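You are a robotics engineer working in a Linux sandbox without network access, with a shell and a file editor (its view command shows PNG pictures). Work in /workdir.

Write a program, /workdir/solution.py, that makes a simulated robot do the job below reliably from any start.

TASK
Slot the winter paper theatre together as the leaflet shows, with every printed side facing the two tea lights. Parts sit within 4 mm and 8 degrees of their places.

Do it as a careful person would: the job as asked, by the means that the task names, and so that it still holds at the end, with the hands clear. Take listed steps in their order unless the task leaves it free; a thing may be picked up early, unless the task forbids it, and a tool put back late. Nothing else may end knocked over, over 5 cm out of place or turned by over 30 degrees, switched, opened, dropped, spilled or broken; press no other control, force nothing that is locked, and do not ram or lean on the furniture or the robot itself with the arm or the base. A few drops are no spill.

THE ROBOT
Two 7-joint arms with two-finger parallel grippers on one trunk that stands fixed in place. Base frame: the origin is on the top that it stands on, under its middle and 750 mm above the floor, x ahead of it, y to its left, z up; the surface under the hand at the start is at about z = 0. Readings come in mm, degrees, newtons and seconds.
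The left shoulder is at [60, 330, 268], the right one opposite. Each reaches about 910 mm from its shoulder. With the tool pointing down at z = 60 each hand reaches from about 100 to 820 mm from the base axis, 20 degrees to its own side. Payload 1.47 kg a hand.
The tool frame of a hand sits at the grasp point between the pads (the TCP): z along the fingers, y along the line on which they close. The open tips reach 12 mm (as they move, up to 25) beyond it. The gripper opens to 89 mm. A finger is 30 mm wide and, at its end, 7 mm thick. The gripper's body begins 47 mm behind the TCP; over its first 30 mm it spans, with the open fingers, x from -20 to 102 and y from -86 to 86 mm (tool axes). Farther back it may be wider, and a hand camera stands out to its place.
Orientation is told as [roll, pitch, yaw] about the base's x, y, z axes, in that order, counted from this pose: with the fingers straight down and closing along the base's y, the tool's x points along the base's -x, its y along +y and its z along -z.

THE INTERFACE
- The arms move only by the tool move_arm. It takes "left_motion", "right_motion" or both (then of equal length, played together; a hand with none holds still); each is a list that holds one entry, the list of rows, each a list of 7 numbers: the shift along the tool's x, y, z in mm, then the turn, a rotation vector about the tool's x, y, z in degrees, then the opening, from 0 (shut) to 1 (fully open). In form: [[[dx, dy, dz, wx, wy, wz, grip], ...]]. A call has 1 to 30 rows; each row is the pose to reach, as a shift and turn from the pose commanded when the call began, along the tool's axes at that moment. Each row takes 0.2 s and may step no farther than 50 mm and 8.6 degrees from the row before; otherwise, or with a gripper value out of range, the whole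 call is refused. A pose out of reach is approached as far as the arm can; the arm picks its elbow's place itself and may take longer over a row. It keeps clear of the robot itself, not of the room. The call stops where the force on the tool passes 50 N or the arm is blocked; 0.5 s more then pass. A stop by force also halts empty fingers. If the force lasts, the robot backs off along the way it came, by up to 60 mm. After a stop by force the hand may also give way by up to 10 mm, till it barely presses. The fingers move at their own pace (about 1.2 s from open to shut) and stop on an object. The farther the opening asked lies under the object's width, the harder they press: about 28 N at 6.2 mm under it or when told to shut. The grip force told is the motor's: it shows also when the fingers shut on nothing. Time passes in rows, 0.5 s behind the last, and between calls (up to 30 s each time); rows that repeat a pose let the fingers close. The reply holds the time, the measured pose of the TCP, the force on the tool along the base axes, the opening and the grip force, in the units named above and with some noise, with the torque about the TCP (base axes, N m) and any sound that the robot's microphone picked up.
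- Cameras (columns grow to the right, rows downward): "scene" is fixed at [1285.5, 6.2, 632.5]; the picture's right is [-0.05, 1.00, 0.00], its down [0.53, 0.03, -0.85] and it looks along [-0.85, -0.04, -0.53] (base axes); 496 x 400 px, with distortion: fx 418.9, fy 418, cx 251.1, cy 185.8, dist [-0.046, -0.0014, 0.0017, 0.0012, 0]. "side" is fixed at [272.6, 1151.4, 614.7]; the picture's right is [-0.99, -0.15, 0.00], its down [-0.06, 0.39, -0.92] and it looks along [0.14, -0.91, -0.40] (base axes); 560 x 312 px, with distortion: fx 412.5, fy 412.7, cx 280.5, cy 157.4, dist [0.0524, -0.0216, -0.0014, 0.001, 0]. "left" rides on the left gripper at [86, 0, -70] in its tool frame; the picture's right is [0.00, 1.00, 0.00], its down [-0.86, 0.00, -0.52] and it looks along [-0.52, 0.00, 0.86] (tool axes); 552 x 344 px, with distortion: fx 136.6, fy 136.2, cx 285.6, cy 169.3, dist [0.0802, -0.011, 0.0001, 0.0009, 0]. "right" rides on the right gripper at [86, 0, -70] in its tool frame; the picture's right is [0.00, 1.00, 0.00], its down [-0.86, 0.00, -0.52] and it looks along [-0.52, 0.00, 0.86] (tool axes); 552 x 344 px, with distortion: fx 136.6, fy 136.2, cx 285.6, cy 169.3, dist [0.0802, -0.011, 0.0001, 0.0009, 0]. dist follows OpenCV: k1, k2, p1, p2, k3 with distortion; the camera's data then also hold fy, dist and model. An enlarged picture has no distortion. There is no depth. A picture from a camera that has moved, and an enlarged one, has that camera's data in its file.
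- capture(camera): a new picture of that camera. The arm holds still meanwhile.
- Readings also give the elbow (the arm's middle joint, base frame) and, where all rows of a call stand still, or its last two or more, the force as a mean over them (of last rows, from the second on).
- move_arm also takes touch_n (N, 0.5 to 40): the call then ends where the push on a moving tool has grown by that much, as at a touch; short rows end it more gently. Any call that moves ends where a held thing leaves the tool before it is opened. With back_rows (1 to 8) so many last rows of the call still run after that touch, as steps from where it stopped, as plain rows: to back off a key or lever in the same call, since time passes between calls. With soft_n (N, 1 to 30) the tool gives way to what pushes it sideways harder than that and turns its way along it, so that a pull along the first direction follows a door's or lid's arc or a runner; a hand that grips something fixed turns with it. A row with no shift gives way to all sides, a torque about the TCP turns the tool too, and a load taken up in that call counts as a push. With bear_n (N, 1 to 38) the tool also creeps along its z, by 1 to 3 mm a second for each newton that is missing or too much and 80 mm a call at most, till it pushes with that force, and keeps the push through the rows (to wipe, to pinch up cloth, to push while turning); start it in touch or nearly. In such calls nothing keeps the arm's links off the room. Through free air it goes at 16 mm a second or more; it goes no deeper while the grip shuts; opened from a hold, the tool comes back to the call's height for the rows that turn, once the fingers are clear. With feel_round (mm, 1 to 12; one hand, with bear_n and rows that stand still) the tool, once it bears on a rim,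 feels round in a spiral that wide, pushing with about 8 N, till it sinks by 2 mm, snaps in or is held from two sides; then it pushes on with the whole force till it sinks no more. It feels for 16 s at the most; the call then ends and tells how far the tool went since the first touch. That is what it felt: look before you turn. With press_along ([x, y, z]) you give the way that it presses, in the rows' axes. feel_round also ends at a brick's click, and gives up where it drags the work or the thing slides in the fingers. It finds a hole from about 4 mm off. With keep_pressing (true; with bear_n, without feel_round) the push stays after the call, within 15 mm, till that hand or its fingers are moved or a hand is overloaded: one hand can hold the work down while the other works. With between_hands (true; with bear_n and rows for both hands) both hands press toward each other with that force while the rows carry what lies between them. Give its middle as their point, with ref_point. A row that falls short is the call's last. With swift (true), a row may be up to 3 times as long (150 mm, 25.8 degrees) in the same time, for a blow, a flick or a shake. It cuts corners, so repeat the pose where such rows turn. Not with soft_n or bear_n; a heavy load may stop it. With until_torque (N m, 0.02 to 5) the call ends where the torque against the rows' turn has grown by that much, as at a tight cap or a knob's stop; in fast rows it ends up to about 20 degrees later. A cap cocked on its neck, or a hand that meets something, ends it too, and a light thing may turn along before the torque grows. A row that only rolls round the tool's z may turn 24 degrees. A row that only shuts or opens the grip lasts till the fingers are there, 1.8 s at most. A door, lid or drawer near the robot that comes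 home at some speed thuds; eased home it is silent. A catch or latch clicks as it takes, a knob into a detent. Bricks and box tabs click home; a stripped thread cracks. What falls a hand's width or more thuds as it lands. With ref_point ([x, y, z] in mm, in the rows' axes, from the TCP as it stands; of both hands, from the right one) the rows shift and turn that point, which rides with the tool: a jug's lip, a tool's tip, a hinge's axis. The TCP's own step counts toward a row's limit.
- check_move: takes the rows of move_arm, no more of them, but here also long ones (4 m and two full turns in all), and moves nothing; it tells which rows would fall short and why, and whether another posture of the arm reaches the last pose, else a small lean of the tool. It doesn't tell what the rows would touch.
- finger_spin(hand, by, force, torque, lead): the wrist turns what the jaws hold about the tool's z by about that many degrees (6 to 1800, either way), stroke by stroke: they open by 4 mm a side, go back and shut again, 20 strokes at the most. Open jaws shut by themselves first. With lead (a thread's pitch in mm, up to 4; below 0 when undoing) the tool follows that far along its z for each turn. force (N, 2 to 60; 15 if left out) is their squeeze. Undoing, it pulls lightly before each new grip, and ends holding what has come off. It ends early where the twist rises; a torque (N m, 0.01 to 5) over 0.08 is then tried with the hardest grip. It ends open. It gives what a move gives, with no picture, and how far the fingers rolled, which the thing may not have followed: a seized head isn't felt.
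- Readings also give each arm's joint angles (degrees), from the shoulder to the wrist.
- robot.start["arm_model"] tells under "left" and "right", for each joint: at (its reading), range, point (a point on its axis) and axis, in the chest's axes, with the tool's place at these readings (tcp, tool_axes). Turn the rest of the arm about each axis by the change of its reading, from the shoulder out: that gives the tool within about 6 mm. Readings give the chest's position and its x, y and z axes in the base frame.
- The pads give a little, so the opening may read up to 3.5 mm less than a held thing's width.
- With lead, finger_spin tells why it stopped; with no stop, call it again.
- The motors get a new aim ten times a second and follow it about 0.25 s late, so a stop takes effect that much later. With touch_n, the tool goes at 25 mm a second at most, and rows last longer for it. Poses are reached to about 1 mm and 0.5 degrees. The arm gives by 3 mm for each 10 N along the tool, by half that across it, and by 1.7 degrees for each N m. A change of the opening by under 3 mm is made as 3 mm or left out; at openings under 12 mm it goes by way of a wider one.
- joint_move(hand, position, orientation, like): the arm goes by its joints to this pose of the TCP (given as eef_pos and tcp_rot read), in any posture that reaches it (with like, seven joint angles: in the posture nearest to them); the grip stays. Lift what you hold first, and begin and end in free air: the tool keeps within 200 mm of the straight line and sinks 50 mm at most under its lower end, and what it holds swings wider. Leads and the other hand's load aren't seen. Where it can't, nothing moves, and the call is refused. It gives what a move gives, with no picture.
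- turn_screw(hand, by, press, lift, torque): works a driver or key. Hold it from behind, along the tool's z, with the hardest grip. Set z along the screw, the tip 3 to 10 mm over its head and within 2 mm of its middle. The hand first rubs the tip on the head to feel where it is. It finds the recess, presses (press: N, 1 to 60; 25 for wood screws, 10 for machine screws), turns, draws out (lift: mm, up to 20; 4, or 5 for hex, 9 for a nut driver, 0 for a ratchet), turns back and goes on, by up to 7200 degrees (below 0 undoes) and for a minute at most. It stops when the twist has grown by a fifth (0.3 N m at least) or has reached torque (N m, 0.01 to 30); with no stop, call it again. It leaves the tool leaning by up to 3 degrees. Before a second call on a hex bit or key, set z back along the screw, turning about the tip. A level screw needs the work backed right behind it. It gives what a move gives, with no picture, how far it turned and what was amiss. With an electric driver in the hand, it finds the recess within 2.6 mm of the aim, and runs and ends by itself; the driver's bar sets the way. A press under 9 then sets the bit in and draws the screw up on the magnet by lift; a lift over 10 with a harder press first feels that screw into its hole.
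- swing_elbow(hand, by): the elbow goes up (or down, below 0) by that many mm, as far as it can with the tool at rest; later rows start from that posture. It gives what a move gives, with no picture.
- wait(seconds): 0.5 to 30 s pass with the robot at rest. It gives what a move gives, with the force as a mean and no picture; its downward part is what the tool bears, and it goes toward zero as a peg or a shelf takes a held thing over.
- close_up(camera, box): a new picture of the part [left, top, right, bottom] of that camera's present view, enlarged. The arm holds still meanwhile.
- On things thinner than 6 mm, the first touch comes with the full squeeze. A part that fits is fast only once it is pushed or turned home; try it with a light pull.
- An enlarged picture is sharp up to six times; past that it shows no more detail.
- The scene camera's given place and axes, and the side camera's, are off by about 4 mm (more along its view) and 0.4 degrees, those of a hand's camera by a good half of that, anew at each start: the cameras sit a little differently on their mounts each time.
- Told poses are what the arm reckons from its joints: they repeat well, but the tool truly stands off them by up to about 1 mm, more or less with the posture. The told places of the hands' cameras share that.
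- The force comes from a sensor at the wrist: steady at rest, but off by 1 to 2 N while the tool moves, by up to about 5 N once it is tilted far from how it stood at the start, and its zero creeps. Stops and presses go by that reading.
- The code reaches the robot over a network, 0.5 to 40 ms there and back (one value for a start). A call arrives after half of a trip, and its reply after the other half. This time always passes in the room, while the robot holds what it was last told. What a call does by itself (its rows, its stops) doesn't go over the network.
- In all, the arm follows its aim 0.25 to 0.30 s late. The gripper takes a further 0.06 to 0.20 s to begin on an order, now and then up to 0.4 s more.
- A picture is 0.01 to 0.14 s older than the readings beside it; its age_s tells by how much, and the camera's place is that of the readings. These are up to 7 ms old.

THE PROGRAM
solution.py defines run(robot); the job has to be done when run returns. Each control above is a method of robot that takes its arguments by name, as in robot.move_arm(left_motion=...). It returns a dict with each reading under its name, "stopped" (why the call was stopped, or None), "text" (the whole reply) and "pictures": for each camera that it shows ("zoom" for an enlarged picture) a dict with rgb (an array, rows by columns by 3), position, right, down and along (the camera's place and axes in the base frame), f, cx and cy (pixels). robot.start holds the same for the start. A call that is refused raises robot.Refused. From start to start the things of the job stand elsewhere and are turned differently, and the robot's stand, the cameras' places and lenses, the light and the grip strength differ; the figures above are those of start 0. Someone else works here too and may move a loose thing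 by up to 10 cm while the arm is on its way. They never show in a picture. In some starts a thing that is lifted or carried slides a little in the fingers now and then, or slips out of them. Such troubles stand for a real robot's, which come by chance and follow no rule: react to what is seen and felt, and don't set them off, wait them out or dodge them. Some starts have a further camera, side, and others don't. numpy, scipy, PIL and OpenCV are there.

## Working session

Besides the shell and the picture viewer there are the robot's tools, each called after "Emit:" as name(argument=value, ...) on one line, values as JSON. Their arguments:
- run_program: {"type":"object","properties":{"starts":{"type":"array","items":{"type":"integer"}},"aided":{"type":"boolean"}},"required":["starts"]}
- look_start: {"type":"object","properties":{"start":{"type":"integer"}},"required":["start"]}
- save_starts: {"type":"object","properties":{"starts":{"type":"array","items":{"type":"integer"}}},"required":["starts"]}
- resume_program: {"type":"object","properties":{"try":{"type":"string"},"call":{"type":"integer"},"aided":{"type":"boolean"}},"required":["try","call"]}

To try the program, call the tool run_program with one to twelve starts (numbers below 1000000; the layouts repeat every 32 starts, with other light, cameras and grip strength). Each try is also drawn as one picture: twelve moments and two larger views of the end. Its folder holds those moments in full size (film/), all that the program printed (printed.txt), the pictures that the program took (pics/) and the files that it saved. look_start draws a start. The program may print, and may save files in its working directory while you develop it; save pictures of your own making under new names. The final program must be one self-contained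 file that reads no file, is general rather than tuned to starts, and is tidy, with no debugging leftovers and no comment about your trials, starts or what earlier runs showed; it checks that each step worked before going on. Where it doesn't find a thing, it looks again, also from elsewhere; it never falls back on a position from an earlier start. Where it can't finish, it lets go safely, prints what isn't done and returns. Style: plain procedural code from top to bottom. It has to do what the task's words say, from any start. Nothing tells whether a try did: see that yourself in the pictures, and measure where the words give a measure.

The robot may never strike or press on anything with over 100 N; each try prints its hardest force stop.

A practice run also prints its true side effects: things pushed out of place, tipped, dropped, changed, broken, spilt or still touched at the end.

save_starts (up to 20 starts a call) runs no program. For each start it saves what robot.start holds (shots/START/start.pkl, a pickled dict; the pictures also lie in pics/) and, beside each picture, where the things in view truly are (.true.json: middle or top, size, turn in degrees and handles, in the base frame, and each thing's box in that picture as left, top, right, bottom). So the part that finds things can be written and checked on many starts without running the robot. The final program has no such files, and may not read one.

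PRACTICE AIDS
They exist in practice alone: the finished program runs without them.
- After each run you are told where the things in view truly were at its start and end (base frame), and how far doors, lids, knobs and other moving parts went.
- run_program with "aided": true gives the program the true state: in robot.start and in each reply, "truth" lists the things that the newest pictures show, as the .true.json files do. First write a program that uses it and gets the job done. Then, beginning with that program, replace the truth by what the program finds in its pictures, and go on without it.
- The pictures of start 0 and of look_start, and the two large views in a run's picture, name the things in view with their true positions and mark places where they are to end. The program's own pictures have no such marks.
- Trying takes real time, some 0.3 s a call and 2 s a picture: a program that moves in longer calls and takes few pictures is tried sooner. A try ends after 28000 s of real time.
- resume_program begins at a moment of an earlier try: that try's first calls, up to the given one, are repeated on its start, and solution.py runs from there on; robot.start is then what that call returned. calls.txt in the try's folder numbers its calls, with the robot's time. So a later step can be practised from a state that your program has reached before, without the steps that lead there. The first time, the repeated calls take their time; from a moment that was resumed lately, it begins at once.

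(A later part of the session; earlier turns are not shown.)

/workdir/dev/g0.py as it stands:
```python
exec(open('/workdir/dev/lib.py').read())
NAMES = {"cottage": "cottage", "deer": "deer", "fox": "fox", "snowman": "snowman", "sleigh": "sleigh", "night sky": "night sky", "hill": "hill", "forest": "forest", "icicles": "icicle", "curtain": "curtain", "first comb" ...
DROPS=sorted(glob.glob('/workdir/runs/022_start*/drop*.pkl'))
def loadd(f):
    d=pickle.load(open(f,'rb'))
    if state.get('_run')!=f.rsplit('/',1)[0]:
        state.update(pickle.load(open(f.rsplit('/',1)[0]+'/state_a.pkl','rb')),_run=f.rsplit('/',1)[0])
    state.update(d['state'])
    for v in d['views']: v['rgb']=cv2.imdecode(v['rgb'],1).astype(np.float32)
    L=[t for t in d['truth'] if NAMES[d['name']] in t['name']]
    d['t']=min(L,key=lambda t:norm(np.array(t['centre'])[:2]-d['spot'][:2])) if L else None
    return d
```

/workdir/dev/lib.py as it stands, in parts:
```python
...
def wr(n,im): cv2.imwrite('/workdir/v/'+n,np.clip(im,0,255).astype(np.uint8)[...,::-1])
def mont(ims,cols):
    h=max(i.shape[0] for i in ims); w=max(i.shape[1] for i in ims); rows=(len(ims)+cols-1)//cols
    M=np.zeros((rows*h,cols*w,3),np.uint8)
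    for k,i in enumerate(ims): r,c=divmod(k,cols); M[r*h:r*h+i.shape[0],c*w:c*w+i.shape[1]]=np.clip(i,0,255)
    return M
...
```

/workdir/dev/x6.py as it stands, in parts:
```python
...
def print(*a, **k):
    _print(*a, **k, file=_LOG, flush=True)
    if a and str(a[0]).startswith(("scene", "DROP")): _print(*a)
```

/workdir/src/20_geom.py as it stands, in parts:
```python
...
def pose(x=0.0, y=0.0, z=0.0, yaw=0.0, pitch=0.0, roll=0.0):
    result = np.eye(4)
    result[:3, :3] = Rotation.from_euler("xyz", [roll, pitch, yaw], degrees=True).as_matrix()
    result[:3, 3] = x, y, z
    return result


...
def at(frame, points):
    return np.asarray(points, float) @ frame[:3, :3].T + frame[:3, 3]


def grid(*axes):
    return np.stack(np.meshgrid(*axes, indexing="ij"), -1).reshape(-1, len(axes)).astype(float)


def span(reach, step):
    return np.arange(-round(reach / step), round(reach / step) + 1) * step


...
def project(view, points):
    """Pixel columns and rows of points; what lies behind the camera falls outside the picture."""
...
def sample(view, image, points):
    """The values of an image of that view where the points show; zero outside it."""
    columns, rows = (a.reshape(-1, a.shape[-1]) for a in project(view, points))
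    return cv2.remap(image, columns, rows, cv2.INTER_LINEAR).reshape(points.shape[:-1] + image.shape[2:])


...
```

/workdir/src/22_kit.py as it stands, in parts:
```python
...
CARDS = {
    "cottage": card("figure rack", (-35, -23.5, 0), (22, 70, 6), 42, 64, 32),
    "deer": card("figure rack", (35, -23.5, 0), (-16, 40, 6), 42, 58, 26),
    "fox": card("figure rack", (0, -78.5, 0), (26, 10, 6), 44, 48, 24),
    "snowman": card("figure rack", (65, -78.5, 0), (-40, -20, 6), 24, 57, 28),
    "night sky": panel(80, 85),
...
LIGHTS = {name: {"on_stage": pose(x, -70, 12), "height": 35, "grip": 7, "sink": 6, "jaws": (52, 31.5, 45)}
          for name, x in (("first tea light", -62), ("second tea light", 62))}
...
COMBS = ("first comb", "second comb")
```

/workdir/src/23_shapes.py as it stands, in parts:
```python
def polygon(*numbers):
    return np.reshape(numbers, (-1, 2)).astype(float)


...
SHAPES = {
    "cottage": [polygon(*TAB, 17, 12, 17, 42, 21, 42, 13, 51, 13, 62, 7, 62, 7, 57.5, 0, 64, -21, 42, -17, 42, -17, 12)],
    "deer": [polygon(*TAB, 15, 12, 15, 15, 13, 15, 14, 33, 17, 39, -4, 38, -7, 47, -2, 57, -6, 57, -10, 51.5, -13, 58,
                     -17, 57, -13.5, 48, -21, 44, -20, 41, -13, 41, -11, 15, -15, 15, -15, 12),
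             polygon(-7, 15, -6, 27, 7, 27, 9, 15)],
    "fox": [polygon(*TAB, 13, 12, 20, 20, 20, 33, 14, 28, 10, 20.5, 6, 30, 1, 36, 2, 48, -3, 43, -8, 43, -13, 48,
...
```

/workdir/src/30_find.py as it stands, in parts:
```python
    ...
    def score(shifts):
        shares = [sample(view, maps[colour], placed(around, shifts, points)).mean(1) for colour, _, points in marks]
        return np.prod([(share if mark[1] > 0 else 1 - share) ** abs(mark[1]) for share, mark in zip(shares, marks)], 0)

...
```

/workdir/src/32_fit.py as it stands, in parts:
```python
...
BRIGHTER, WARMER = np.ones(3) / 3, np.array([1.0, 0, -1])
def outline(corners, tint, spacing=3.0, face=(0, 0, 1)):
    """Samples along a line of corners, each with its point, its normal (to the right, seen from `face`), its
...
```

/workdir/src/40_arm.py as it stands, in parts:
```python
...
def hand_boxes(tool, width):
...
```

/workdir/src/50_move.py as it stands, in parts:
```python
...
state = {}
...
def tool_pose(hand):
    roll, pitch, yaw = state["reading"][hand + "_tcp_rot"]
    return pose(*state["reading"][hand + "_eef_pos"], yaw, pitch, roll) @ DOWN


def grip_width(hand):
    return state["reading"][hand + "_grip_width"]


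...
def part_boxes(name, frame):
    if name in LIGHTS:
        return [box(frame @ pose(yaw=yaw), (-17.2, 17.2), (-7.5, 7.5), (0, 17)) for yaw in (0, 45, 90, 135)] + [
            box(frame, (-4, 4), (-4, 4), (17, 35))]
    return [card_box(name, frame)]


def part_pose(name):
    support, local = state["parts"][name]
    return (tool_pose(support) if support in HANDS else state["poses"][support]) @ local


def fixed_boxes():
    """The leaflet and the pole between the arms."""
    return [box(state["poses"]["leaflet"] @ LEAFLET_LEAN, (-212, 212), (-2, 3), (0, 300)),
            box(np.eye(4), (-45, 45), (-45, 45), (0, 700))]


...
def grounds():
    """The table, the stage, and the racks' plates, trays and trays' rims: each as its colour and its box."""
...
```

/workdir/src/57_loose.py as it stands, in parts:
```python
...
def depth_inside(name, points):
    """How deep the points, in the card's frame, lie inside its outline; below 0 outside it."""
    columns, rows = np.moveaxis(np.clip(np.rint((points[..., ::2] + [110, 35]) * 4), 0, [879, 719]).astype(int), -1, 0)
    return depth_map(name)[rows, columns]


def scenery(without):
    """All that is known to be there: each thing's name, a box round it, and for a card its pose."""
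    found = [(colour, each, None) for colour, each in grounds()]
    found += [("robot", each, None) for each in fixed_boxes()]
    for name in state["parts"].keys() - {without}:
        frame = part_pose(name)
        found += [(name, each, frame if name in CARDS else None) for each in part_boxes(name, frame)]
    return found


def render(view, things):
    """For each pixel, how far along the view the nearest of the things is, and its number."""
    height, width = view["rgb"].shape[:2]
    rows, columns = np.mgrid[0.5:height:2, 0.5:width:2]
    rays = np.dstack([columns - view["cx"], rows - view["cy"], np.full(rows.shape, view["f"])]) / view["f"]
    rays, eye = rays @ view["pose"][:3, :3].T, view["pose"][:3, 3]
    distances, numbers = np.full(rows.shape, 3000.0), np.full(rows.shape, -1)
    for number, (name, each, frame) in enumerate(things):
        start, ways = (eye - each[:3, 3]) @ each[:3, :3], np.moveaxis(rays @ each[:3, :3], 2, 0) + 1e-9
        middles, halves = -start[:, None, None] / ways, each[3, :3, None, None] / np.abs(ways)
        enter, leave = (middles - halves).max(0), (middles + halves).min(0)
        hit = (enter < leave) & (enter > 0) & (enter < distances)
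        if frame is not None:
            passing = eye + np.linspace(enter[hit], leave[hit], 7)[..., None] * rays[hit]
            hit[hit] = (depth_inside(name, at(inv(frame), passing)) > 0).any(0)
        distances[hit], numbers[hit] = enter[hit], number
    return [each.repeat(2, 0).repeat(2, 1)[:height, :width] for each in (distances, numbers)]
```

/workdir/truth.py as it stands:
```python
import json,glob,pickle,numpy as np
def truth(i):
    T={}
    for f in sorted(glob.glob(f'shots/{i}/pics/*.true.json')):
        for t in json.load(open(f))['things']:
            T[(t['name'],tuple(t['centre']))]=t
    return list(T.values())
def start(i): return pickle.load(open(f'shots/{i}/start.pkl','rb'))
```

```bash
cd /workdir && cat >> src/25_look.py <<'E'

# The tones in which each thing shows, lit or in shade: mean, and the spreads of the colour and of the brightness.
WHITE, DARK = (0, 0.04, 0.05, 0.025, 0.22), (0.02, 0.11, -1.4, 0.05, 0.45)
PAINTS = {
    "table": [(0, 0, 0, 0.015, 0.07), (0.005, -0.01, -0.25, 0.02, 0.25)],
    "stage": [(-0.09, 0.15, -0.17, 0.02, 0.2), DARK],
    "tray": [(0.02, 0.145, -0.17, 0.02, 0.2)],
    "wood": [(0.14, -0.24, -0.2, 0.045, 0.22), (0.2, -0.3, -1.0, 0.1, 0.5)],
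    "paper": [(0, 0, 0.05, 0.025, 0.2), (0, 0, -0.7, 0.3, 0.6)],
    "robot": [WHITE, (0, 0.04, -1.3, 0.08, 0.7)],
    "cottage": [(0.1, -0.56, -0.15, 0.08, 0.3), WHITE],
    "deer": [(0.42, -0.35, -0.8, 0.07, 0.3)],
    "fox": [(0.5, -0.6, -0.5, 0.09, 0.3)],
    "snowman": [WHITE],
    "night sky": [(-0.16, 0.53, -1.3, 0.1, 0.35)],
    "hill": [(-0.19, 0.17, -0.15, 0.035, 0.3)],
    "forest": [(-0.43, -0.28, -0.6, 0.09, 0.4)],
    "icicles": [WHITE],
    "curtain": [(0.83, 0, -1.05, 0.12, 0.35)],
    "moon crest": [(0.01, 0.05, -0.2, 0.022, 0.28), (0.02, -0.12, 0.05, 0.04, 0.22)],
    "star crest": [(0.16, -0.66, -0.2, 0.08, 0.3)],
    "sleigh": [(-0.75, 0.04, -0.45, 0.17, 0.3)],
    **dict.fromkeys(COMBS, [DARK]),
    **dict.fromkeys(LIGHTS, [(0, 0, 0.1, 0.02, 0.18)]),
}

# Where the outline hardly tells the front from the back, the print does: its spots (x, z), whether they are brighter
# (1) or darker (-1) than the card, and a step (x, z) that leads from a spot to plain card on either side.
PRINTS = {
    "cottage": (grid([-6.5], [16, 22, 28]), -1, (7, 0)),
    "snowman": (grid([-2, 0, 2], [34.3]), -1, (0, 3.5)),
    "night sky": (polygon(4.4, 57.7, 57, 62.7, 43.3, 55.7, 14.9, 81.6, 33.5, 47.5, -3, 55, -25.8, 74.8), 1, (0, 4.5)),
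    "forest": (grid([-54, 54], [31.5, 49.5, 67.5]), 1, (0, 4)),
    "curtain": (grid(span(60, 30), [15.3, 100.5]), 1, (0, 3)),
    "star crest": (grid([-48, -36, -24, -12, 12, 24, 36, 48], [8.8]), -1, (0, 4)),
}
E
python - <<'E'
p='/workdir/src/57_loose.py'; s=open(p).read()
s=s[:s.index('def scenery')]+'''def card_points(name, least, most, count):
    """Points spread over the card's plane, from `least` to `most` mm deep inside its outline."""
    points = grid(np.arange(-90, 90, 0.5), [0], np.arange(-15, 127, 0.5))
    depths = depth_inside(name, points)
    points = points[(least < depths) & (depths < most)]
    return points[(np.arange(count) * 0.618034 % 1 * len(points)).astype(int)]


def scenery(without):
    """All that is known to be there: each thing's name, a box round it, and for a card its pose."""
    leaflet, pole = fixed_boxes()
    found = [(name, each, None) for name, each in grounds() + [("paper", leaflet), ("robot", pole)]]
    for name in sorted(state["parts"].keys() - {without}):
        frame = part_pose(name)
        found += [(name, each, frame if name in CARDS else None) for each in part_boxes(name, frame)]
    return found
'''+s[s.index('\n\ndef render'):]+'''

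def likelihood(tones, name):
    """How likely the thing of that name is to show in these tones."""
    total = 0.02
    for *mean, colour, brightness in PAINTS[name]:
        spreads = np.float32([colour, colour, brightness])
        squares = (((tones - np.float32(mean)) / spreads) ** 2).sum(-1)
        total = total + (1 + squares / 6) ** -4.5 / (15 * spreads.prod() * len(PAINTS[name]))
    return total


def sighting(view, name, hands=()):
    """The view with a map of two layers: how much each pixel looks like that card rather than like what should be
    there otherwise, and how far away that is."""
    things = scenery(name)
    for hand in hands:
        boxes = hand_boxes(tool_pose(hand), grip_width(hand))
        things += [("robot", each, None) for each in boxes[:3] + boxes[4:]]
    distances, numbers = render(view, things)
    names = np.array([thing[0] for thing in things] + ["paper"])[numbers]
    logs = np.log(cv2.GaussianBlur(view["rgb"], (0, 0), 0.7) + 3)
    tones = np.dstack([logs[..., 0] - logs[..., 1], logs[..., 2] - logs[..., 1], logs[..., 1]])
    whites = np.concatenate([(tones - PAINTS[ground][0][:3])[::6, ::6][names[::6, ::6] == ground]
                             for ground in ("table", "tray", "stage", "wood")])
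    whites = whites[whites[:, 2] >= np.percentile(whites[:, 2], 90) - 0.4]
    company = (norm((whites[::8, None] - whites[None]) / [0.025, 0.025, 0.15], axis=2) < 1).sum(1)
    tones -= whites[::8][company.argmax()]
    expected = 0.2 + sum(cv2.GaussianBlur(np.float32(names == each), (0, 0), 1.5) * likelihood(tones, each)
                         for each in np.unique(names))
    card = likelihood(tones, name)
    return {**view, "green": logs[..., 1], "map": np.float32(np.dstack([card / (card + expected), distances]))}


def blurred(sightings, spot, width):
    """The sightings with their likeness blurred over about `width` mm at the spot."""
    found = []
    for each in sightings:
        sigma = max(0.3, width * each["f"] / at(inv(each["pose"]), spot)[2])
        found.append({**each, "map": np.dstack([cv2.GaussianBlur(each["map"][..., 0], (0, 0), sigma), each["map"][..., 1]])})
    return found


def likeness(view, points):
    """How much the points look like the card, and whether they lie in front of all that is known."""
    values, distances = np.moveaxis(sample(view, view["map"], points), -1, 0)
    return values, points @ np.float32(view["pose"][:3, 2]) < distances + view["pose"][:3, 3] @ view["pose"][:3, 2] + 2


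def facing(view, frames):
    """The cosine at which the view sees the fronts of cards at these poses; below 0 for their backs."""
    ways = frames[:, :3, 3] + 20 * frames[:, :3, 2] - view["pose"][:3, 3]
    return (ways * frames[:, :3, 1]).sum(1) / norm(ways, axis=1)


def match(sightings, frames, inside, outside):
    """For each pose of the card, how much more its inside looks like it than its surroundings do."""
    points = np.float32(np.r_[inside, outside]) @ np.float32(frames[:, :3, :3].swapaxes(1, 2)) + np.float32(frames[:, None, :3, 3])
    total = 0
    for view in sightings:
        values, open_to_view = likeness(view, points)
        gains = open_to_view * (values - 0.15)
        total += (np.abs(facing(view, frames)) + 0.1) * (gains[:, :len(inside)].mean(1)
                                                         - np.maximum(gains[:, len(inside):], 0).mean(1))
    return total / len(sightings)


def print_match(sightings, name, frames):
    """For each pose of the card, how well its print shows where it should; below 0 where it is missing."""
    if name not in PRINTS:
        return np.zeros(len(frames))
    spots, sign, step = PRINTS[name]
    points = np.array([at(frame, np.insert(np.r_[spots, spots + step, spots - step], 1, -1.5, 1)) for frame in frames])
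    total = 0
    for view in sightings:
        spot, one, other = np.split(sign * sample(view, view["green"], points), 3, 1)
        shows = np.clip((spot - np.maximum(one, other)) / 0.12, 0, 1)
        open_to_view = likeness(view, points)[1][:, :len(spots)]
        total += np.maximum(facing(view, frames), 0) * (open_to_view * (shows - 0.4)).mean(1)
    return total / len(sightings)


def climb(sightings, name, frames, sizes, keep, free=np.ones(6)):
    """Lets each pose of the card creep toward a better match, in steps of these sizes; the best `keep` of them with
    their scores. Only the shifts and turns that are `free` change."""
    random, radius = np.random.default_rng(0), CARDS[name]["width"] / 3 + CARDS[name]["height"] / 3
    spot = at(frames[0], [0, 0, CARDS[name]["height"] / 2])
    for size in sizes:
        width = max(size, 0.8)
        inside = card_points(name, 0.3 * width if size < 3 else 0.5, 2 * width if size < 3 else 99, 60 if size > 1 else 150)
        outside = card_points(name, -2 * width - 1, -0.5 * width - 0.5, len(inside))
        count = 3000 // len(frames) + 5
        steps = random.normal(size=(len(frames) * count, 6)) * random.uniform(0.2, 1, (len(frames) * count, 1)) * size * free
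        steps[::count] = 0
        moves = np.tile(np.eye(4), (len(steps), 1, 1))
        moves[:, :3, :3] = Rotation.from_rotvec(steps[:, 3:] / radius).as_matrix()
        pivots = random.choice(inside, len(steps))
        moves[:, :3, 3] = steps[:, :3] * 0.6 + pivots - (moves[:, :3, :3] @ pivots[..., None])[..., 0]
        tried = frames.repeat(count, 0) @ moves
        scores = match(blurred(sightings, spot, 0.3 * size), tried, inside, outside).reshape(len(frames), count)
        frames, scores = tried.reshape(-1, count, 4, 4)[range(len(frames)), scores.argmax(1)], scores.max(1)
    order = np.argsort(-scores)[:keep]
    return frames[order], scores[order]


def flipped(name, frames):
    """These poses of the card, and the same turned over in each of three ways."""
    middle = pose(z=CARDS[name]["height"] / 2)
    return np.concatenate([frames @ middle @ turn @ inv(middle)
                           for turn in (np.eye(4), pose(yaw=180), pose(pitch=180), pose(roll=180))])


def first_guesses(sightings, name, spot, reach):
    """Poses of the card, mostly lying or standing, that pass through places which look like it in all views."""
    random, count = np.random.default_rng(0), 9000
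    places = grid(span(reach, 5), span(reach, 5), np.arange(2, 150, 5)).reshape(150, -1, 3) + [*spot[:2], 0]
    seen, total = 0, 0
    for sharp, wide in zip(blurred(sightings, spot, 2.5), blurred(sightings, spot, 30)):
        values, open_to_view = likeness(sharp, np.float32(places))
        seen += open_to_view
        total += open_to_view * np.log(np.maximum(values - 0.7 * likeness(wide, np.float32(places))[0], 0.02) / 0.1)
    weights = (np.exp(total) * (seen >= 2)).ravel() ** 0.5
    anchors = random.choice(places.reshape(-1, 3), count, p=weights / weights.sum())
    angles = random.uniform(-180, 180, (count, 3))
    angles[::3, 1] = random.choice([-90, 90], count // 3) + random.normal(0, 8, count // 3)
    angles[1::3, 1] = random.choice([-90, 90], count // 3) + random.normal(0, 30, count // 3)
    angles[2::6, 0] = 0
    frames = np.tile(np.eye(4), (count, 1, 1))
    frames[:, :3, :3] = Rotation.from_euler("yxz", angles, degrees=True).as_matrix()
    frames[:, :3, 3] = anchors - (frames[:, :3, :3] @ card_points(name, 1, 99, count)[..., None])[..., 0]
    scores = match(blurred(sightings, spot, 3), frames, card_points(name, 0.5, 99, 60), card_points(name, -16, -5, 30))
    return frames[np.argsort(-scores)[:400]]


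def settle(sightings, name, frames):
    """The best of these poses of the card, or of their flips, once refined; and its score."""
    frames, _ = climb(sightings, name, flipped(name, frames), (6, 4, 4, 2.5, 2.5), 8)
    frames, _ = climb(sightings, name, flipped(name, frames), (2.5, 2.5, 1.5, 1.5, 1), 10)
    frames, scores = climb(sightings, name, frames, (1, 0.7, 0.5), 10)
    scores += 0.3 * print_match(sightings, name, frames)
    return frames[scores.argmax()], scores.max()


def find_card(sightings, name, spot, reach):
    """The pose within `reach` of the spot that fits the card best, and its score."""
    frames, _ = climb(sightings, name, first_guesses(sightings, name, spot, reach), (12, 9, 9), 100)
    frames, _ = climb(sightings, name, frames, (9, 6, 6, 4), 16)
    return settle(sightings, name, frames)
'''
open(p,'w').write(s)
E
cat > dev/g11.py <<'E'
exec(open('/workdir/dev/g0.py').read())
OFF={"deer":-2,"fox":3.3,"sleigh":1}
def overlay(v,name,F,im=None,size=330):
    im=(v['rgb'] if im is None else im); c=at(F,[0,0,CARDS[name]['height']/2]); u,w=[float(a[0]) for a in project(v,c[None])]
    r=(max(CARDS[name]['width'],CARDS[name]['height'])*.62+10)*v['f']/at(inv(v['pose']),c)[2]; s=size/2/r
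    M=np.array([[s,0,size/2-u*s],[0,s,size/2-w*s]]); out=cv2.warpAffine(np.clip(im,0,255).astype(np.uint8),M,(size,size),flags=cv2.INTER_CUBIC)
    for C in SHAPES[name]:
        P=np.c_[project(v,at(F,np.insert(C,1,0,1)))]; cv2.polylines(out,[np.int32((P@M[:,:2].T+M[:,2])*8)],True,(255,0,255) if facing(v,F[None])[0]>0 else (0,255,0),1,cv2.LINE_AA,3)
    return out
if __name__=='__main__':
  R={}
  for i in (map(int,sys.argv[1:]) if sys.argv[1:] else range(45)):
    d=loadd(DROPS[i]); n=d['name']; t0=time.time(); S=[sighting(v,n) for v in d['views']]; t1=time.time()
    F,sc=find_card(S,n,d['spot'],170); t=d['t']; c=at(F,[OFF.get(n,0),0,CARDS[n]['height']/2]); R[i]=F
    print(i,n,'score %.2f'%sc,'print %.2f'%print_match(S,n,F[None])[0],None if t is None else ((c-t['centre']).round(1),round(np.degrees(np.arccos(F[2,2]))-t['tilt'])),'t %.1f %.1f'%(t1-t0,time.time()-t1),flush=True)
    wr(f'fc{i:02d}.png',mont([overlay(v,n,F,size=230) for v in S]+[overlay(v,n,F,255*v['map'][...,[0,0,0]],230) for v in S[::3]],6))
E
python dev/g11.py 0 1 2 3 4 5 6 7 8 9 10 11
```

```text
Traceback (most recent call last):
  File "/workdir/dev/g11.py", line 14, in <module>
    F,sc=find_card(S,n,d['spot'],170); t=d['t']; c=at(F,[OFF.get(n,0),0,CARDS[n]['height']/2]); R[i]=F
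         ~~~~~~~~~^^^^^^^^^^^^^^^^^^^
  File "<string>", line 1180, in find_card
  File "<string>", line 1150, in first_guesses
ValueError: cannot reshape array of size 428490 into shape (150,newaxis,3)
```

```bash
cd /workdir && sed -i 's/np.arange(2, 150, 5)).reshape(150, -1, 3)/np.arange(2, 150, 5)).reshape(-1, 30, 3)/' src/57_loose.py && python dev/g11.py 0 1 2 3 4 5 6 7 8 9 10 11
```

```text
0 cottage score 0.50 print 0.50 (array([-0.4, -0.6,  0.1]), -2) t 1.7 1.2
1 deer score 0.43 print 0.00 (array([-1.4,  0.2, -0.3]), 1) t 1.5 1.1
2 fox score 0.07 print 0.00 (array([ 5.4,  2.5, -0.5]), 136) t 1.4 1.1
3 snowman score 0.41 print 0.00 (array([-0.7, -1.3,  1.5]), 1) t 1.4 1.0
4 night sky score 0.57 print 0.38 (array([-0.9,  0.7,  0.4]), 1) t 1.2 1.1
5 icicles score 0.57 print 0.00 (array([ 0.2, -0.2,  0.8]), 1) t 1.2 1.1
6 curtain score 0.49 print 0.37 (array([ 0.1,  0.2, -0.6]), 1) t 1.2 1.1
7 first comb score 0.44 print 0.00 (array([ 1.1, -0.3, -2. ]), 3) t 1.2 1.1
8 second comb score 0.48 print 0.00 (array([  51. , -134.6,  -19.7]), 89) t 1.2 1.2
9 moon crest score 0.48 print 0.00 None t 1.3 1.2
10 star crest score 0.12 print 0.00 (array([-12. , -11.3,  -9.5]), 71) t 1.3 1.1
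11 sleigh score 0.39 print 0.00 (array([-0.5, -0.7,  1.8]), 0) t 1.2 1.1
```

```bash
cd /workdir && python dev/g11.py $(seq 12 44); cat > dev/fm.py <<'E'
import sys,cv2,numpy as np
cv2.imwrite('/workdir/v/fm.png',np.vstack([cv2.imread(f'/workdir/v/fc{int(i):02d}.png') for i in sys.argv[1:]]))
E
python dev/fm.py 2 10 3 9 12 14
```

```text
12 cottage score 0.11 print 0.00 (array([-187.9,  -61.2,   -8.5]), 39) t 1.7 1.3
13 fox score 0.16 print 0.00 (array([ 1.3, -1. , -1.1]), 2) t 1.6 1.3
14 snowman score 0.18 print 0.04 (array([ 3. , -2.1,  0.5]), 2) t 1.6 1.3
15 night sky score 0.64 print 0.49 (array([ 0.9,  0.3, -0.8]), -1) t 1.4 1.5
16 hill score 0.53 print 0.00 (array([0.8, 0.6, 0.3]), 0) t 1.4 1.3
17 forest score 0.51 print 0.00 (array([ 0.1,  0.5, -0.4]), 0) t 1.4 1.3
18 icicles score 0.58 print 0.00 (array([1.3, 0.5, 0.5]), -1) t 1.4 1.3
19 curtain score 0.13 print 0.05 (array([ 0. ,  0.7, -1.3]), 0) t 1.4 1.3
20 first comb score 0.32 print 0.00 (array([ 1.1, -0.5, -0.7]), -1) t 1.4 1.2
21 second comb score 0.42 print 0.00 (array([-0.1,  0.4, -1.3]), -4) t 1.2 1.1
22 moon crest score 0.40 print 0.00 None t 1.3 1.1
23 star crest score 0.15 print 0.00 (array([-7.6, -1.7, -4.4]), 23) t 1.3 1.1
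24 sleigh score 0.14 print 0.00 (array([ 1.2, -1.9, -0.9]), 3) t 1.3 1.1
25 cottage score 0.61 print 0.52 (array([0.1, 0.7, 2.2]), 0) t 1.5 1.2
26 deer score 0.09 print 0.00 (array([-0.6,  1.8,  1.6]), 0) t 1.4 1.2
27 fox score 0.10 print 0.00 (array([-1.1,  0.2, -0.2]), 3) t 1.4 1.2
28 snowman score 0.63 print 0.52 (array([-0.1,  1.2,  1.1]), 1) t 1.4 1.1
29 night sky score 0.62 print 0.48 (array([-0.8,  0.8, -0.3]), 0) t 1.3 1.2
30 forest score 0.20 print 0.00 (array([-0.2,  1.6,  0.8]), 0) t 1.3 1.2
31 second comb score 0.22 print 0.00 (array([-1.1, 11.5,  8.1]), 99) t 1.2 1.2
32 moon crest score 0.29 print 0.00 None t 1.3 1.1
33 star crest score 0.45 print 0.32 (array([-2.1,  0.2, -0.1]), -2) t 1.2 1.2
34 sleigh score 0.51 print 0.00 (array([-0.1,  0.8,  0.1]), 3) t 1.3 1.2
35 fox score 0.32 print 0.00 (array([-1.7,  1.6,  0.9]), -1) t 1.6 1.2
36 hill score 0.47 print 0.00 (array([-1.1,  0.5,  0.1]), 1) t 1.4 1.1
37 forest score 0.48 print 0.00 (array([-1.2,  1.5,  0. ]), 0) t 1.3 1.2
38 icicles score 0.46 print 0.00 (array([-1.5,  0.9,  0.1]), 0) t 1.4 1.2
39 curtain score 0.52 print 0.39 (array([-0.2,  1. , -0.7]), -1) t 1.2 1.1
40 first comb score 0.28 print 0.00 (array([-1.6,  1.9, -0.4]), -14) t 1.2 1.1
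41 second comb score 0.36 print 0.00 (array([  56.5, -115.8,   -6.8]), -12) t 1.3 1.2
42 moon crest score 0.19 print 0.00 None t 1.3 1.1
43 star crest score 0.08 print 0.00 (array([-19.5,  -3.7,  -7.4]), 69) t 1.3 1.2
44 sleigh score 0.37 print 0.00 (array([-0.6,  0.1,  1.2]), -1) t 1.4 1.1
```

View /workdir/v/fm.png

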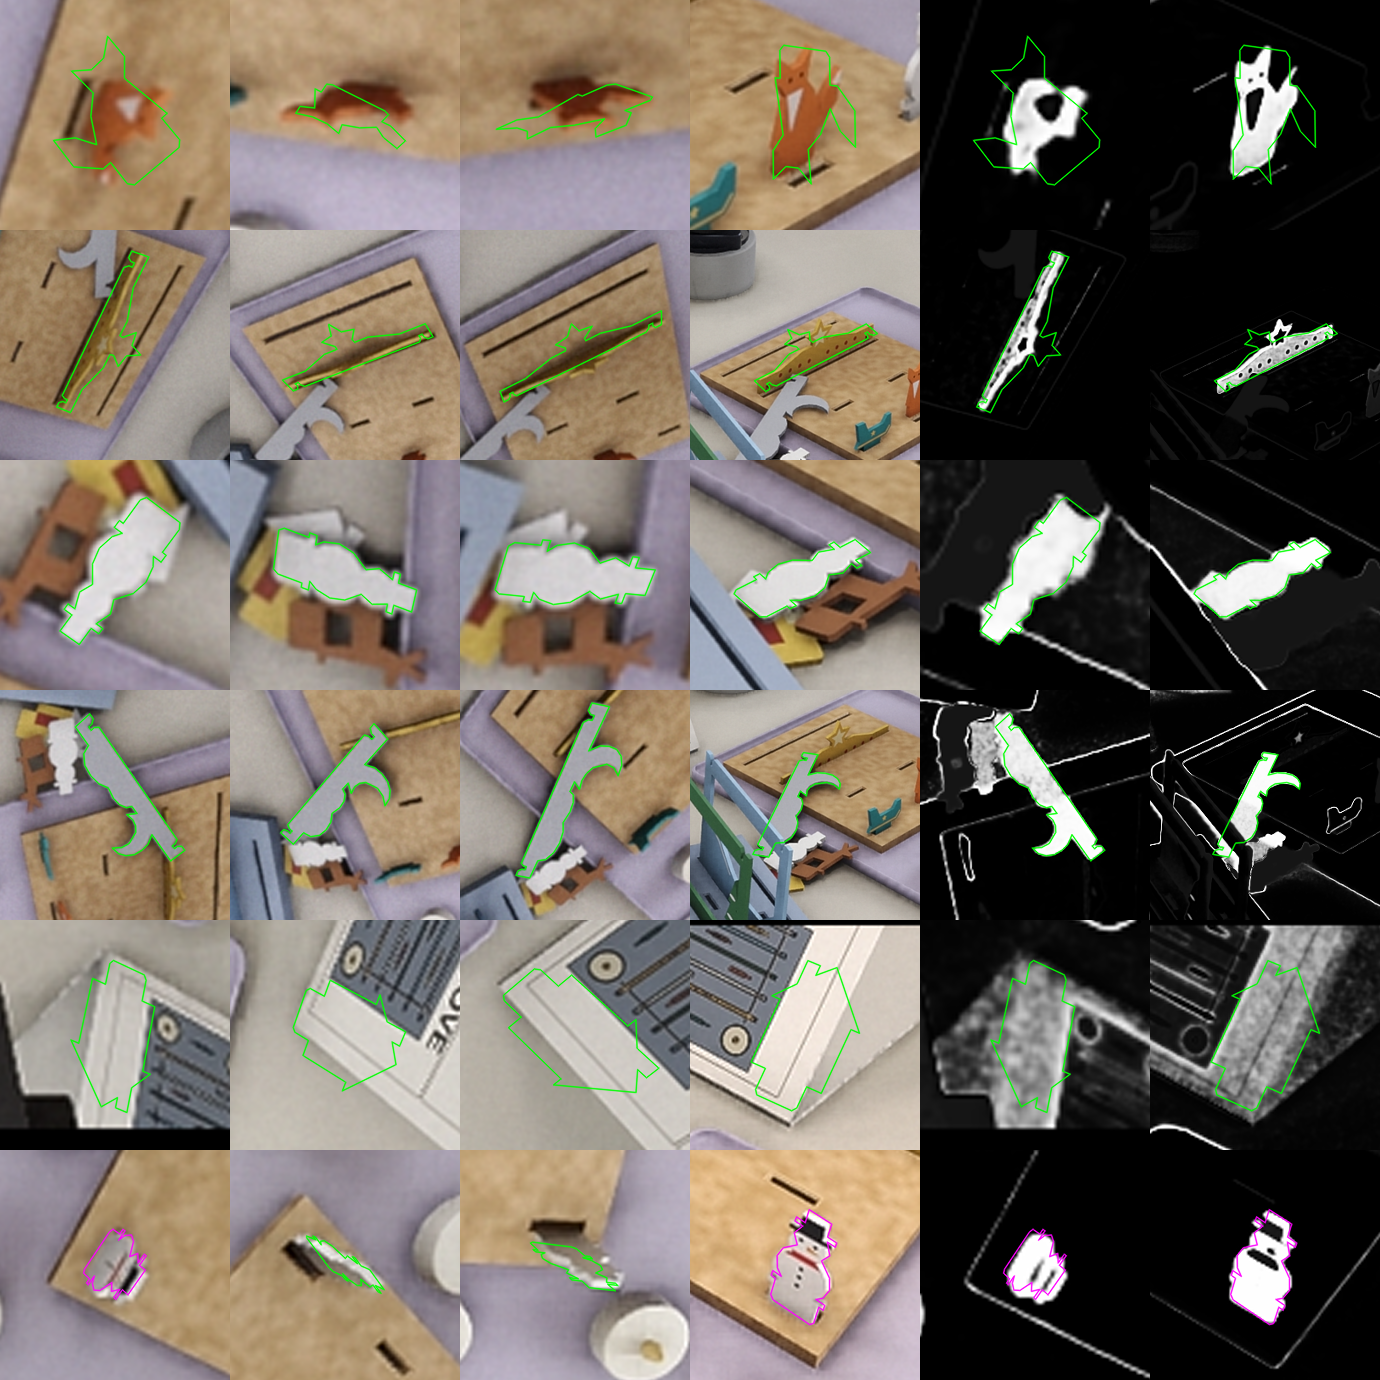

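```bash
cd /workdir && python - <<'E'
p='/workdir/src/57_loose.py'; s=open(p).read()
old=s[s.index('def card_points'):s.index('def scenery')]
new='''def card_edges(name, width, count):
    """Samples of the card's outline that have `width` mm of free space beside them: each with its point, its
    direction, and a point up to that far inside."""
    edges = np.concatenate([outline(np.insert(np.r_[corners, corners[:1]], 1, 0, 1), BRIGHTER, 1, (0, -1, 0))
                            for corners in SHAPES[name]])
    edges = edges[depth_inside(name, edges[:, 0] + width * edges[:, 1]) < -0.6 * width]
    edges = edges[np.linspace(0, len(edges) - 1, count).astype(int)]
    inward = edges[:, None, 0] - np.linspace(0.2, 1, 5)[:, None] * width * edges[:, None, 1]
    return np.float32([edges[:, 0], edges[:, 2], inward[range(count), depth_inside(name, inward).argmax(1)]])


'''
s=s.replace(old,new)
old=s[s.index('def match('):s.index('def print_match')]
new='''def match(sightings, frames, edges, width):
    """For each pose of the card, how much more its inside looks like it than what lies just past its silhouette."""
    turns, shifts = np.float32(frames[:, :3, :3]), np.float32(frames[:, None, :3, 3])
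    points, alongs, inside = edges
    total = 0
    for view in sightings:
        rays = points - (np.float32(view["pose"][:3, 3]) - shifts) @ turns
        outward = np.cross(rays, alongs) * np.sign(rays[..., 1:2]) / norm(rays, axis=2, keepdims=True)
        lengths = norm(outward, axis=2, keepdims=True)
        outside = points + outward * (width / lengths)
        outside[..., 1] += 1.5 * np.sign(outward[..., 1])
        inner, open_to_view = likeness(view, inside @ turns.swapaxes(1, 2) + shifts)
        outer, _ = likeness(view, outside @ turns.swapaxes(1, 2) + shifts)
        total += (lengths[..., 0] * open_to_view * (inner * (1.3 - outer) - 0.3 - 0.3 * outer)).mean(1)
    return total / len(sightings)


'''
s=s.replace(old,new)
s=s.replace('''        inside = card_points(name, 0.3 * width if size < 3 else 0.5, 2 * width if size < 3 else 99, 60 if size > 1 else 150)
        outside = card_points(name, -2 * width - 1, -0.5 * width - 0.5, len(inside))
''','''        edges = card_edges(name, width, 60 if size > 1.5 else 150)
''').replace("width = max(size, 0.8)","width = 0.6 + 0.6 * size").replace("random.choice(inside, len(steps))","random.choice(edges[2], len(steps))").replace("tried, inside, outside)","tried, edges, width)")
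s=s.replace("card_points(name, 1, 99, count)[..., None]","random.choice(card_edges(name, 8, 60)[2], count)[..., None]").replace("frames, card_points(name, 0.5, 99, 60), card_points(name, -16, -5, 30))","frames, card_edges(name, 9, 40), 9)")
open(p,'w').write(s)
p='/workdir/src/25_look.py'; s=open(p).read()
s=s.replace('"paper": [(0, 0, 0.05, 0.025, 0.2), ','"paper": [WHITE, (0, 0, 0.1, 0.02, 0.15), ').replace('"snowman": [WHITE],','"snowman": [WHITE, DARK],')
open(p,'w').write(s)
E
python - <<'E'
exec(open('/workdir/dev/lib.py').read())
for n in CARDS:
    e=np.concatenate([outline(np.insert(np.r_[c,c[:1]],1,0,1),BRIGHTER,1,(0,-1,0)) for c in SHAPES[n]]); print(n,len(e),(depth_inside(n,e[:,0]+.8*e[:,1])<0).mean().round(2),end='; ')
e=card_edges('fox',1,20); o=np.cross([0,1,0],e[1]); print((depth_inside('fox',e[0]+o)<0).mean())
E
python dev/g11.py $(seq 0 22) > v/o1 & python dev/g11.py $(seq 23 44) > v/o2; wait; cat v/o1 v/o2
```

```text
cottage 196 0.99; deer 258 0.99; fox 172 0.99; snowman 177 0.98; night sky 544 1.0; hill 894 1.0; forest 989 0.99; icicles 1004 1.0; curtain 884 1.0; first comb 423 1.0; second comb 423 1.0; moon crest 422 0.99; star crest 395 1.0; sleigh 151 1.0; 1.0
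0 cottage score 0.45 print 0.49 (array([-0.6, -0.5,  0.8]), -1) t 1.6 2.9
1 deer score 0.28 print 0.00 (array([-1.4,  0.2, -0.2]), 0) t 1.5 3.1
2 fox score 0.31 print 0.00 (array([ 0.1, -0.3, -0.1]), 1) t 1.4 3.0
3 snowman score 0.25 print 0.00 (array([-1.2, -0.7,  0.9]), 0) t 1.5 3.1
4 night sky score 0.50 print 0.38 (array([-1. ,  0.7,  0.5]), 1) t 1.4 3.2
5 icicles score 0.46 print 0.00 (array([ 0.4, -0.3,  0.6]), 1) t 1.2 3.4
6 curtain score 0.47 print 0.35 (array([ 0.1,  0.6, -0.8]), 0) t 1.4 3.4
7 first comb score 0.38 print 0.00 (array([ 0.6,  0.2, -1.1]), 1) t 1.3 3.1
8 second comb score 0.54 print 0.00 (array([  51. , -134.5,  -19.7]), 89) t 1.2 3.2
9 moon crest score 0.36 print 0.00 None t 1.4 3.1
10 star crest score 0.33 print 0.08 (array([ 1.4, -0.9,  2.4]), 3) t 1.3 3.0
11 sleigh score 0.29 print 0.00 (array([-0.8, -0.8,  1.4]), 0) t 1.2 3.0
12 cottage score 0.19 print 0.16 (array([ 1.1, -1.4, -1.6]), 1) t 1.5 2.9
13 fox score 0.19 print 0.00 (array([ 1.5, -0.5, -1. ]), 2) t 1.4 2.9
14 snowman score 0.21 print 0.06 (array([ 2.3, -2.1, -0.3]), 0) t 1.4 2.8
15 night sky score 0.67 print 0.49 (array([ 0.9,  0.4, -0.5]), -1) t 1.3 3.0
16 hill score 0.35 print 0.00 (array([0.8, 0.3, 0.2]), 0) t 1.3 3.2
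17 forest score 0.52 print 0.00 (array([ 0.2,  0.6, -0.5]), 0) t 1.2 3.2
18 icicles score 0.61 print 0.00 (array([1.5, 0.6, 0.4]), -1) t 1.3 3.1
19 curtain score 0.43 print 0.09 (array([ 0. ,  1.6, -1. ]), 0) t 1.2 3.2
20 first comb score 0.27 print 0.00 (array([ 0.9, -0.3, -0.6]), 0) t 1.2 3.1
21 second comb score 0.37 print 0.00 (array([ 0.1,  0.2, -1.3]), -1) t 1.2 3.2
22 moon crest score 0.38 print 0.00 None t 1.3 3.1
23 star crest score 0.36 print 0.15 (array([ 0.3, -1.5, -2. ]), 1) t 1.6 3.1
24 sleigh score 0.32 print 0.00 (array([ 1.2, -1.9, -1.1]), 1) t 1.3 3.1
25 cottage score 0.49 print 0.52 (array([0.1, 0.8, 2.6]), 1) t 1.6 3.1
26 deer score 0.10 print 0.00 (array([-1. ,  1.1,  0.9]), 2) t 1.5 3.4
27 fox score 0.10 print 0.00 (array([-0.7,  0.3, -0.3]), 0) t 1.5 3.1
28 snowman score 0.57 print 0.52 (array([-0.1,  1.2,  1.4]), 1) t 1.4 3.0
29 night sky score 0.71 print 0.48 (array([-0.8,  0.8, -0.3]), 0) t 1.4 3.2
30 forest score 0.33 print -0.00 (array([0.2, 1.5, 0.5]), 0) t 1.3 3.5
31 second comb score 0.36 print 0.00 (array([-0.5,  2.5,  1.6]), 2) t 1.2 3.2
32 moon crest score 0.15 print 0.00 None t 1.3 3.1
33 star crest score 0.38 print 0.36 (array([-1.6,  0.3, -0. ]), -2) t 1.2 3.0
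34 sleigh score 0.47 print 0.00 (array([-0.2,  0.8, -0.1]), 2) t 1.2 3.0
35 fox score 0.17 print 0.00 (array([-1.3,  1.2,  1.3]), 2) t 1.4 2.9
36 hill score 0.46 print 0.00 (array([-1.1,  0.7, -0.1]), 0) t 1.4 3.1
37 forest score 0.46 print 0.00 (array([-0.9,  1.4,  0.2]), -1) t 1.3 3.1
38 icicles score 0.41 print 0.00 (array([-1.4,  0.9,  0.3]), 0) t 1.3 3.2
39 curtain score 0.53 print 0.36 (array([-0.1,  1.2, -1.1]), -1) t 1.3 3.2
40 first comb score 0.18 print 0.00 (array([-1.2,  1.8, -0.7]), -2) t 1.2 2.9
41 second comb score 0.34 print 0.00 (array([  56.1, -116.1,   -5.4]), 0) t 1.3 3.0
42 moon crest score 0.07 print 0.00 None t 1.3 3.0
43 star crest score 0.31 print 0.02 (array([-2. ,  0.3,  0.2]), 1) t 1.4 3.1
44 sleigh score 0.33 print 0.00 (array([-0.7,  0.2,  1.1]), 1) t 1.4 3.0
```

```bash
cd /workdir && python dev/fm.py 42 32 27 30 35 40
```

```text
(no output)
```

View /workdir/v/fm.png

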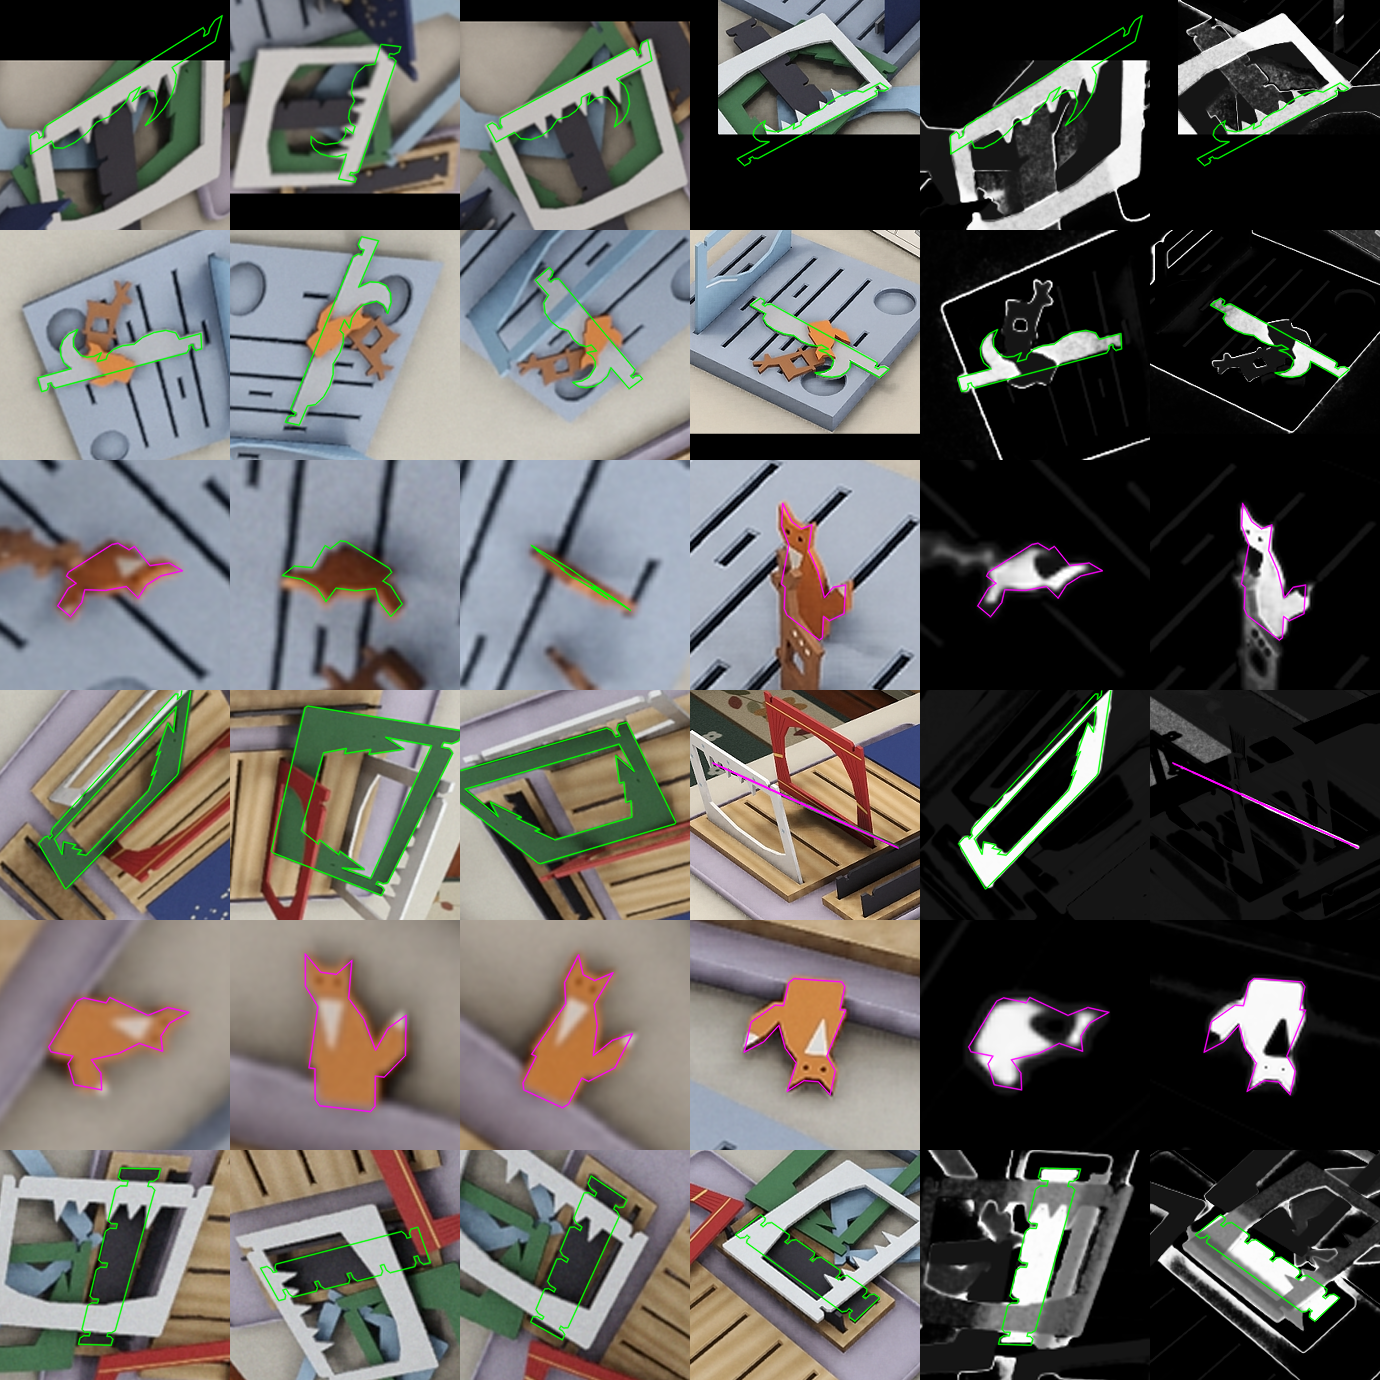

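```bash
cd /workdir; grep -h -E "STOP|SOUND" runs/016_*/printed.txt | sed 's/[0-9.]\+/N/g' | cut -c1-170 | sort | uniq -c | sort -rn | head -20; grep -h -B1 -A4 "UNFINISHED" runs/016_*/printed.txt | grep -E "UNFIN|fallen at" | cut -c1-190 | sed 's/np.float64//g; s/array//g' | paste - - | sed 's/UNFINISHED the//; s/  */ /g'
```

```text
     10    STOP move_arm stopped in row N (right hand): the held thing left the tool; the commanded pose is now the measured one
      2    STOP move_arm stopped in row N (left hand): the held thing left the tool; the commanded pose is now the measured one
      2    STOP joint_move stopped (right hand): the held thing left the tool; the commanded pose is now the measured one
      2    STOP joint_move stopped (left hand): the held thing left the tool; the commanded pose is now the measured one
 night sky does not go into its place	UNFINISHED the moon crest has fallen at lift
 fallen at []	 snowman has fallen at lift
 fallen at [(([-0. , -1. , 0.5]), 0.0, 0)]	 forest does not go into its place
FINALE t 537.2 calls 352 seen 7 worst 454.2 odd {'forest': ([-237.2, -289.8, 257.0], 0, -12.0)} ['the snowman has fallen at lift', 'the forest does not go into its place']	 cottage has fallen
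 fallen at [(([-130., 9., -35.]), 20.0, 90)]	 forest has fallen at lift
 fallen at [(([ 1., 5., -1.]), 0.0, 4)]	 sleigh does not go into its place
FINALE t 809.6 calls 549 seen 12 worst 642.1 odd {'sleigh': ([389.7, -381.0, 339.5], 18, -72.0)} ['the cottage has fallen', 'the forest has fallen at lift', 'the sleigh does not go into its 	 night sky has fallen at lift
 fallen at [(([ -1., 59., -48.]), 0.0, 92)]	 forest does not go into its place
FINALE t 489.1 calls 322 seen 6 worst 430.9 odd {'forest': ([218.8, 269.7, 255.0], 1, 1.0)} ['the night sky has fallen at lift', 'the forest does not go into its place']	 hill has fallen
 fallen at [(([38., 20., 6.]), 12.0, 17)]	 curtain does not go into its place
 fox has fallen	 fallen at [(([-151., -12., -27.]), -114.0, 90)]
 night sky has fallen at lift	 fallen at [(([ -1., 60., -48.]), -1.0, 92)]
 hill has fallen at lift	 fallen at [(([-0., 22., 1.]), 0.0, 24)]
 first comb has fallen at lift	 fallen at [(([-0., 37., -1.]), 0.0, 0), (([-0., -0., -1.]), 0.0, 1)]
UNFINISHED no hand reaches both the first comb and its place	 cottage has fallen at lift
 fallen at [(([ -6., 30., -18.]), 7.0, 81)]	 hill does not go into its place
FINALE t 488.8 calls 314 seen 5 worst 457.7 odd {'hill': ([379.0, -16.7, 256.0], 0, 131.0)} ['the cottage has fallen at lift', 'the hill does not go into its place']	 snowman has fallen at lift
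 fallen at [(([0. , 0. , 0.5]), 0.0, 0)]	 curtain has fallen
 fallen at [(([228., 36., -22.]), 82.0, 47)]	UNFINISHED no hand reaches both the second comb and its place
 moon crest does not go into its place	FINALE t 1001.0 calls 688 seen 9 worst 4.5 odd {'hill': ([-0.4, -2.8, 0.0], 3, 0.0), 'first comb': ([-0.6, -2.0, 4.0], 8, -90.0)} ['the snowman has fallen at lift', 'the curtain has fallen',
 deer has fallen at lift	 fallen at [(([-2., -1., -1.]), 0.0, 1)]
 first comb has fallen at lift	 fallen at [(([-1., 38., -1.]), 0.0, 0), (([-0., 0., -1.]), 0.0, 0)]
 first tea light has fallen	 fallen at [(([-318. , -143. , -4.5]), 128.0, 0), (([ -36. , -500. , 7.5]), 172.0, 0)]
UNFINISHED no hand reaches both the first tea light and its place	UNFINISHED no hand reaches both the second tea light and its place
FINALE t 886.7 calls 611 seen 13 worst 1.3 odd {} ['the deer has fallen at lift', 'the first comb has fallen at lift', 'the first tea light has fallen', 'no hand reaches both the first tea l	
```

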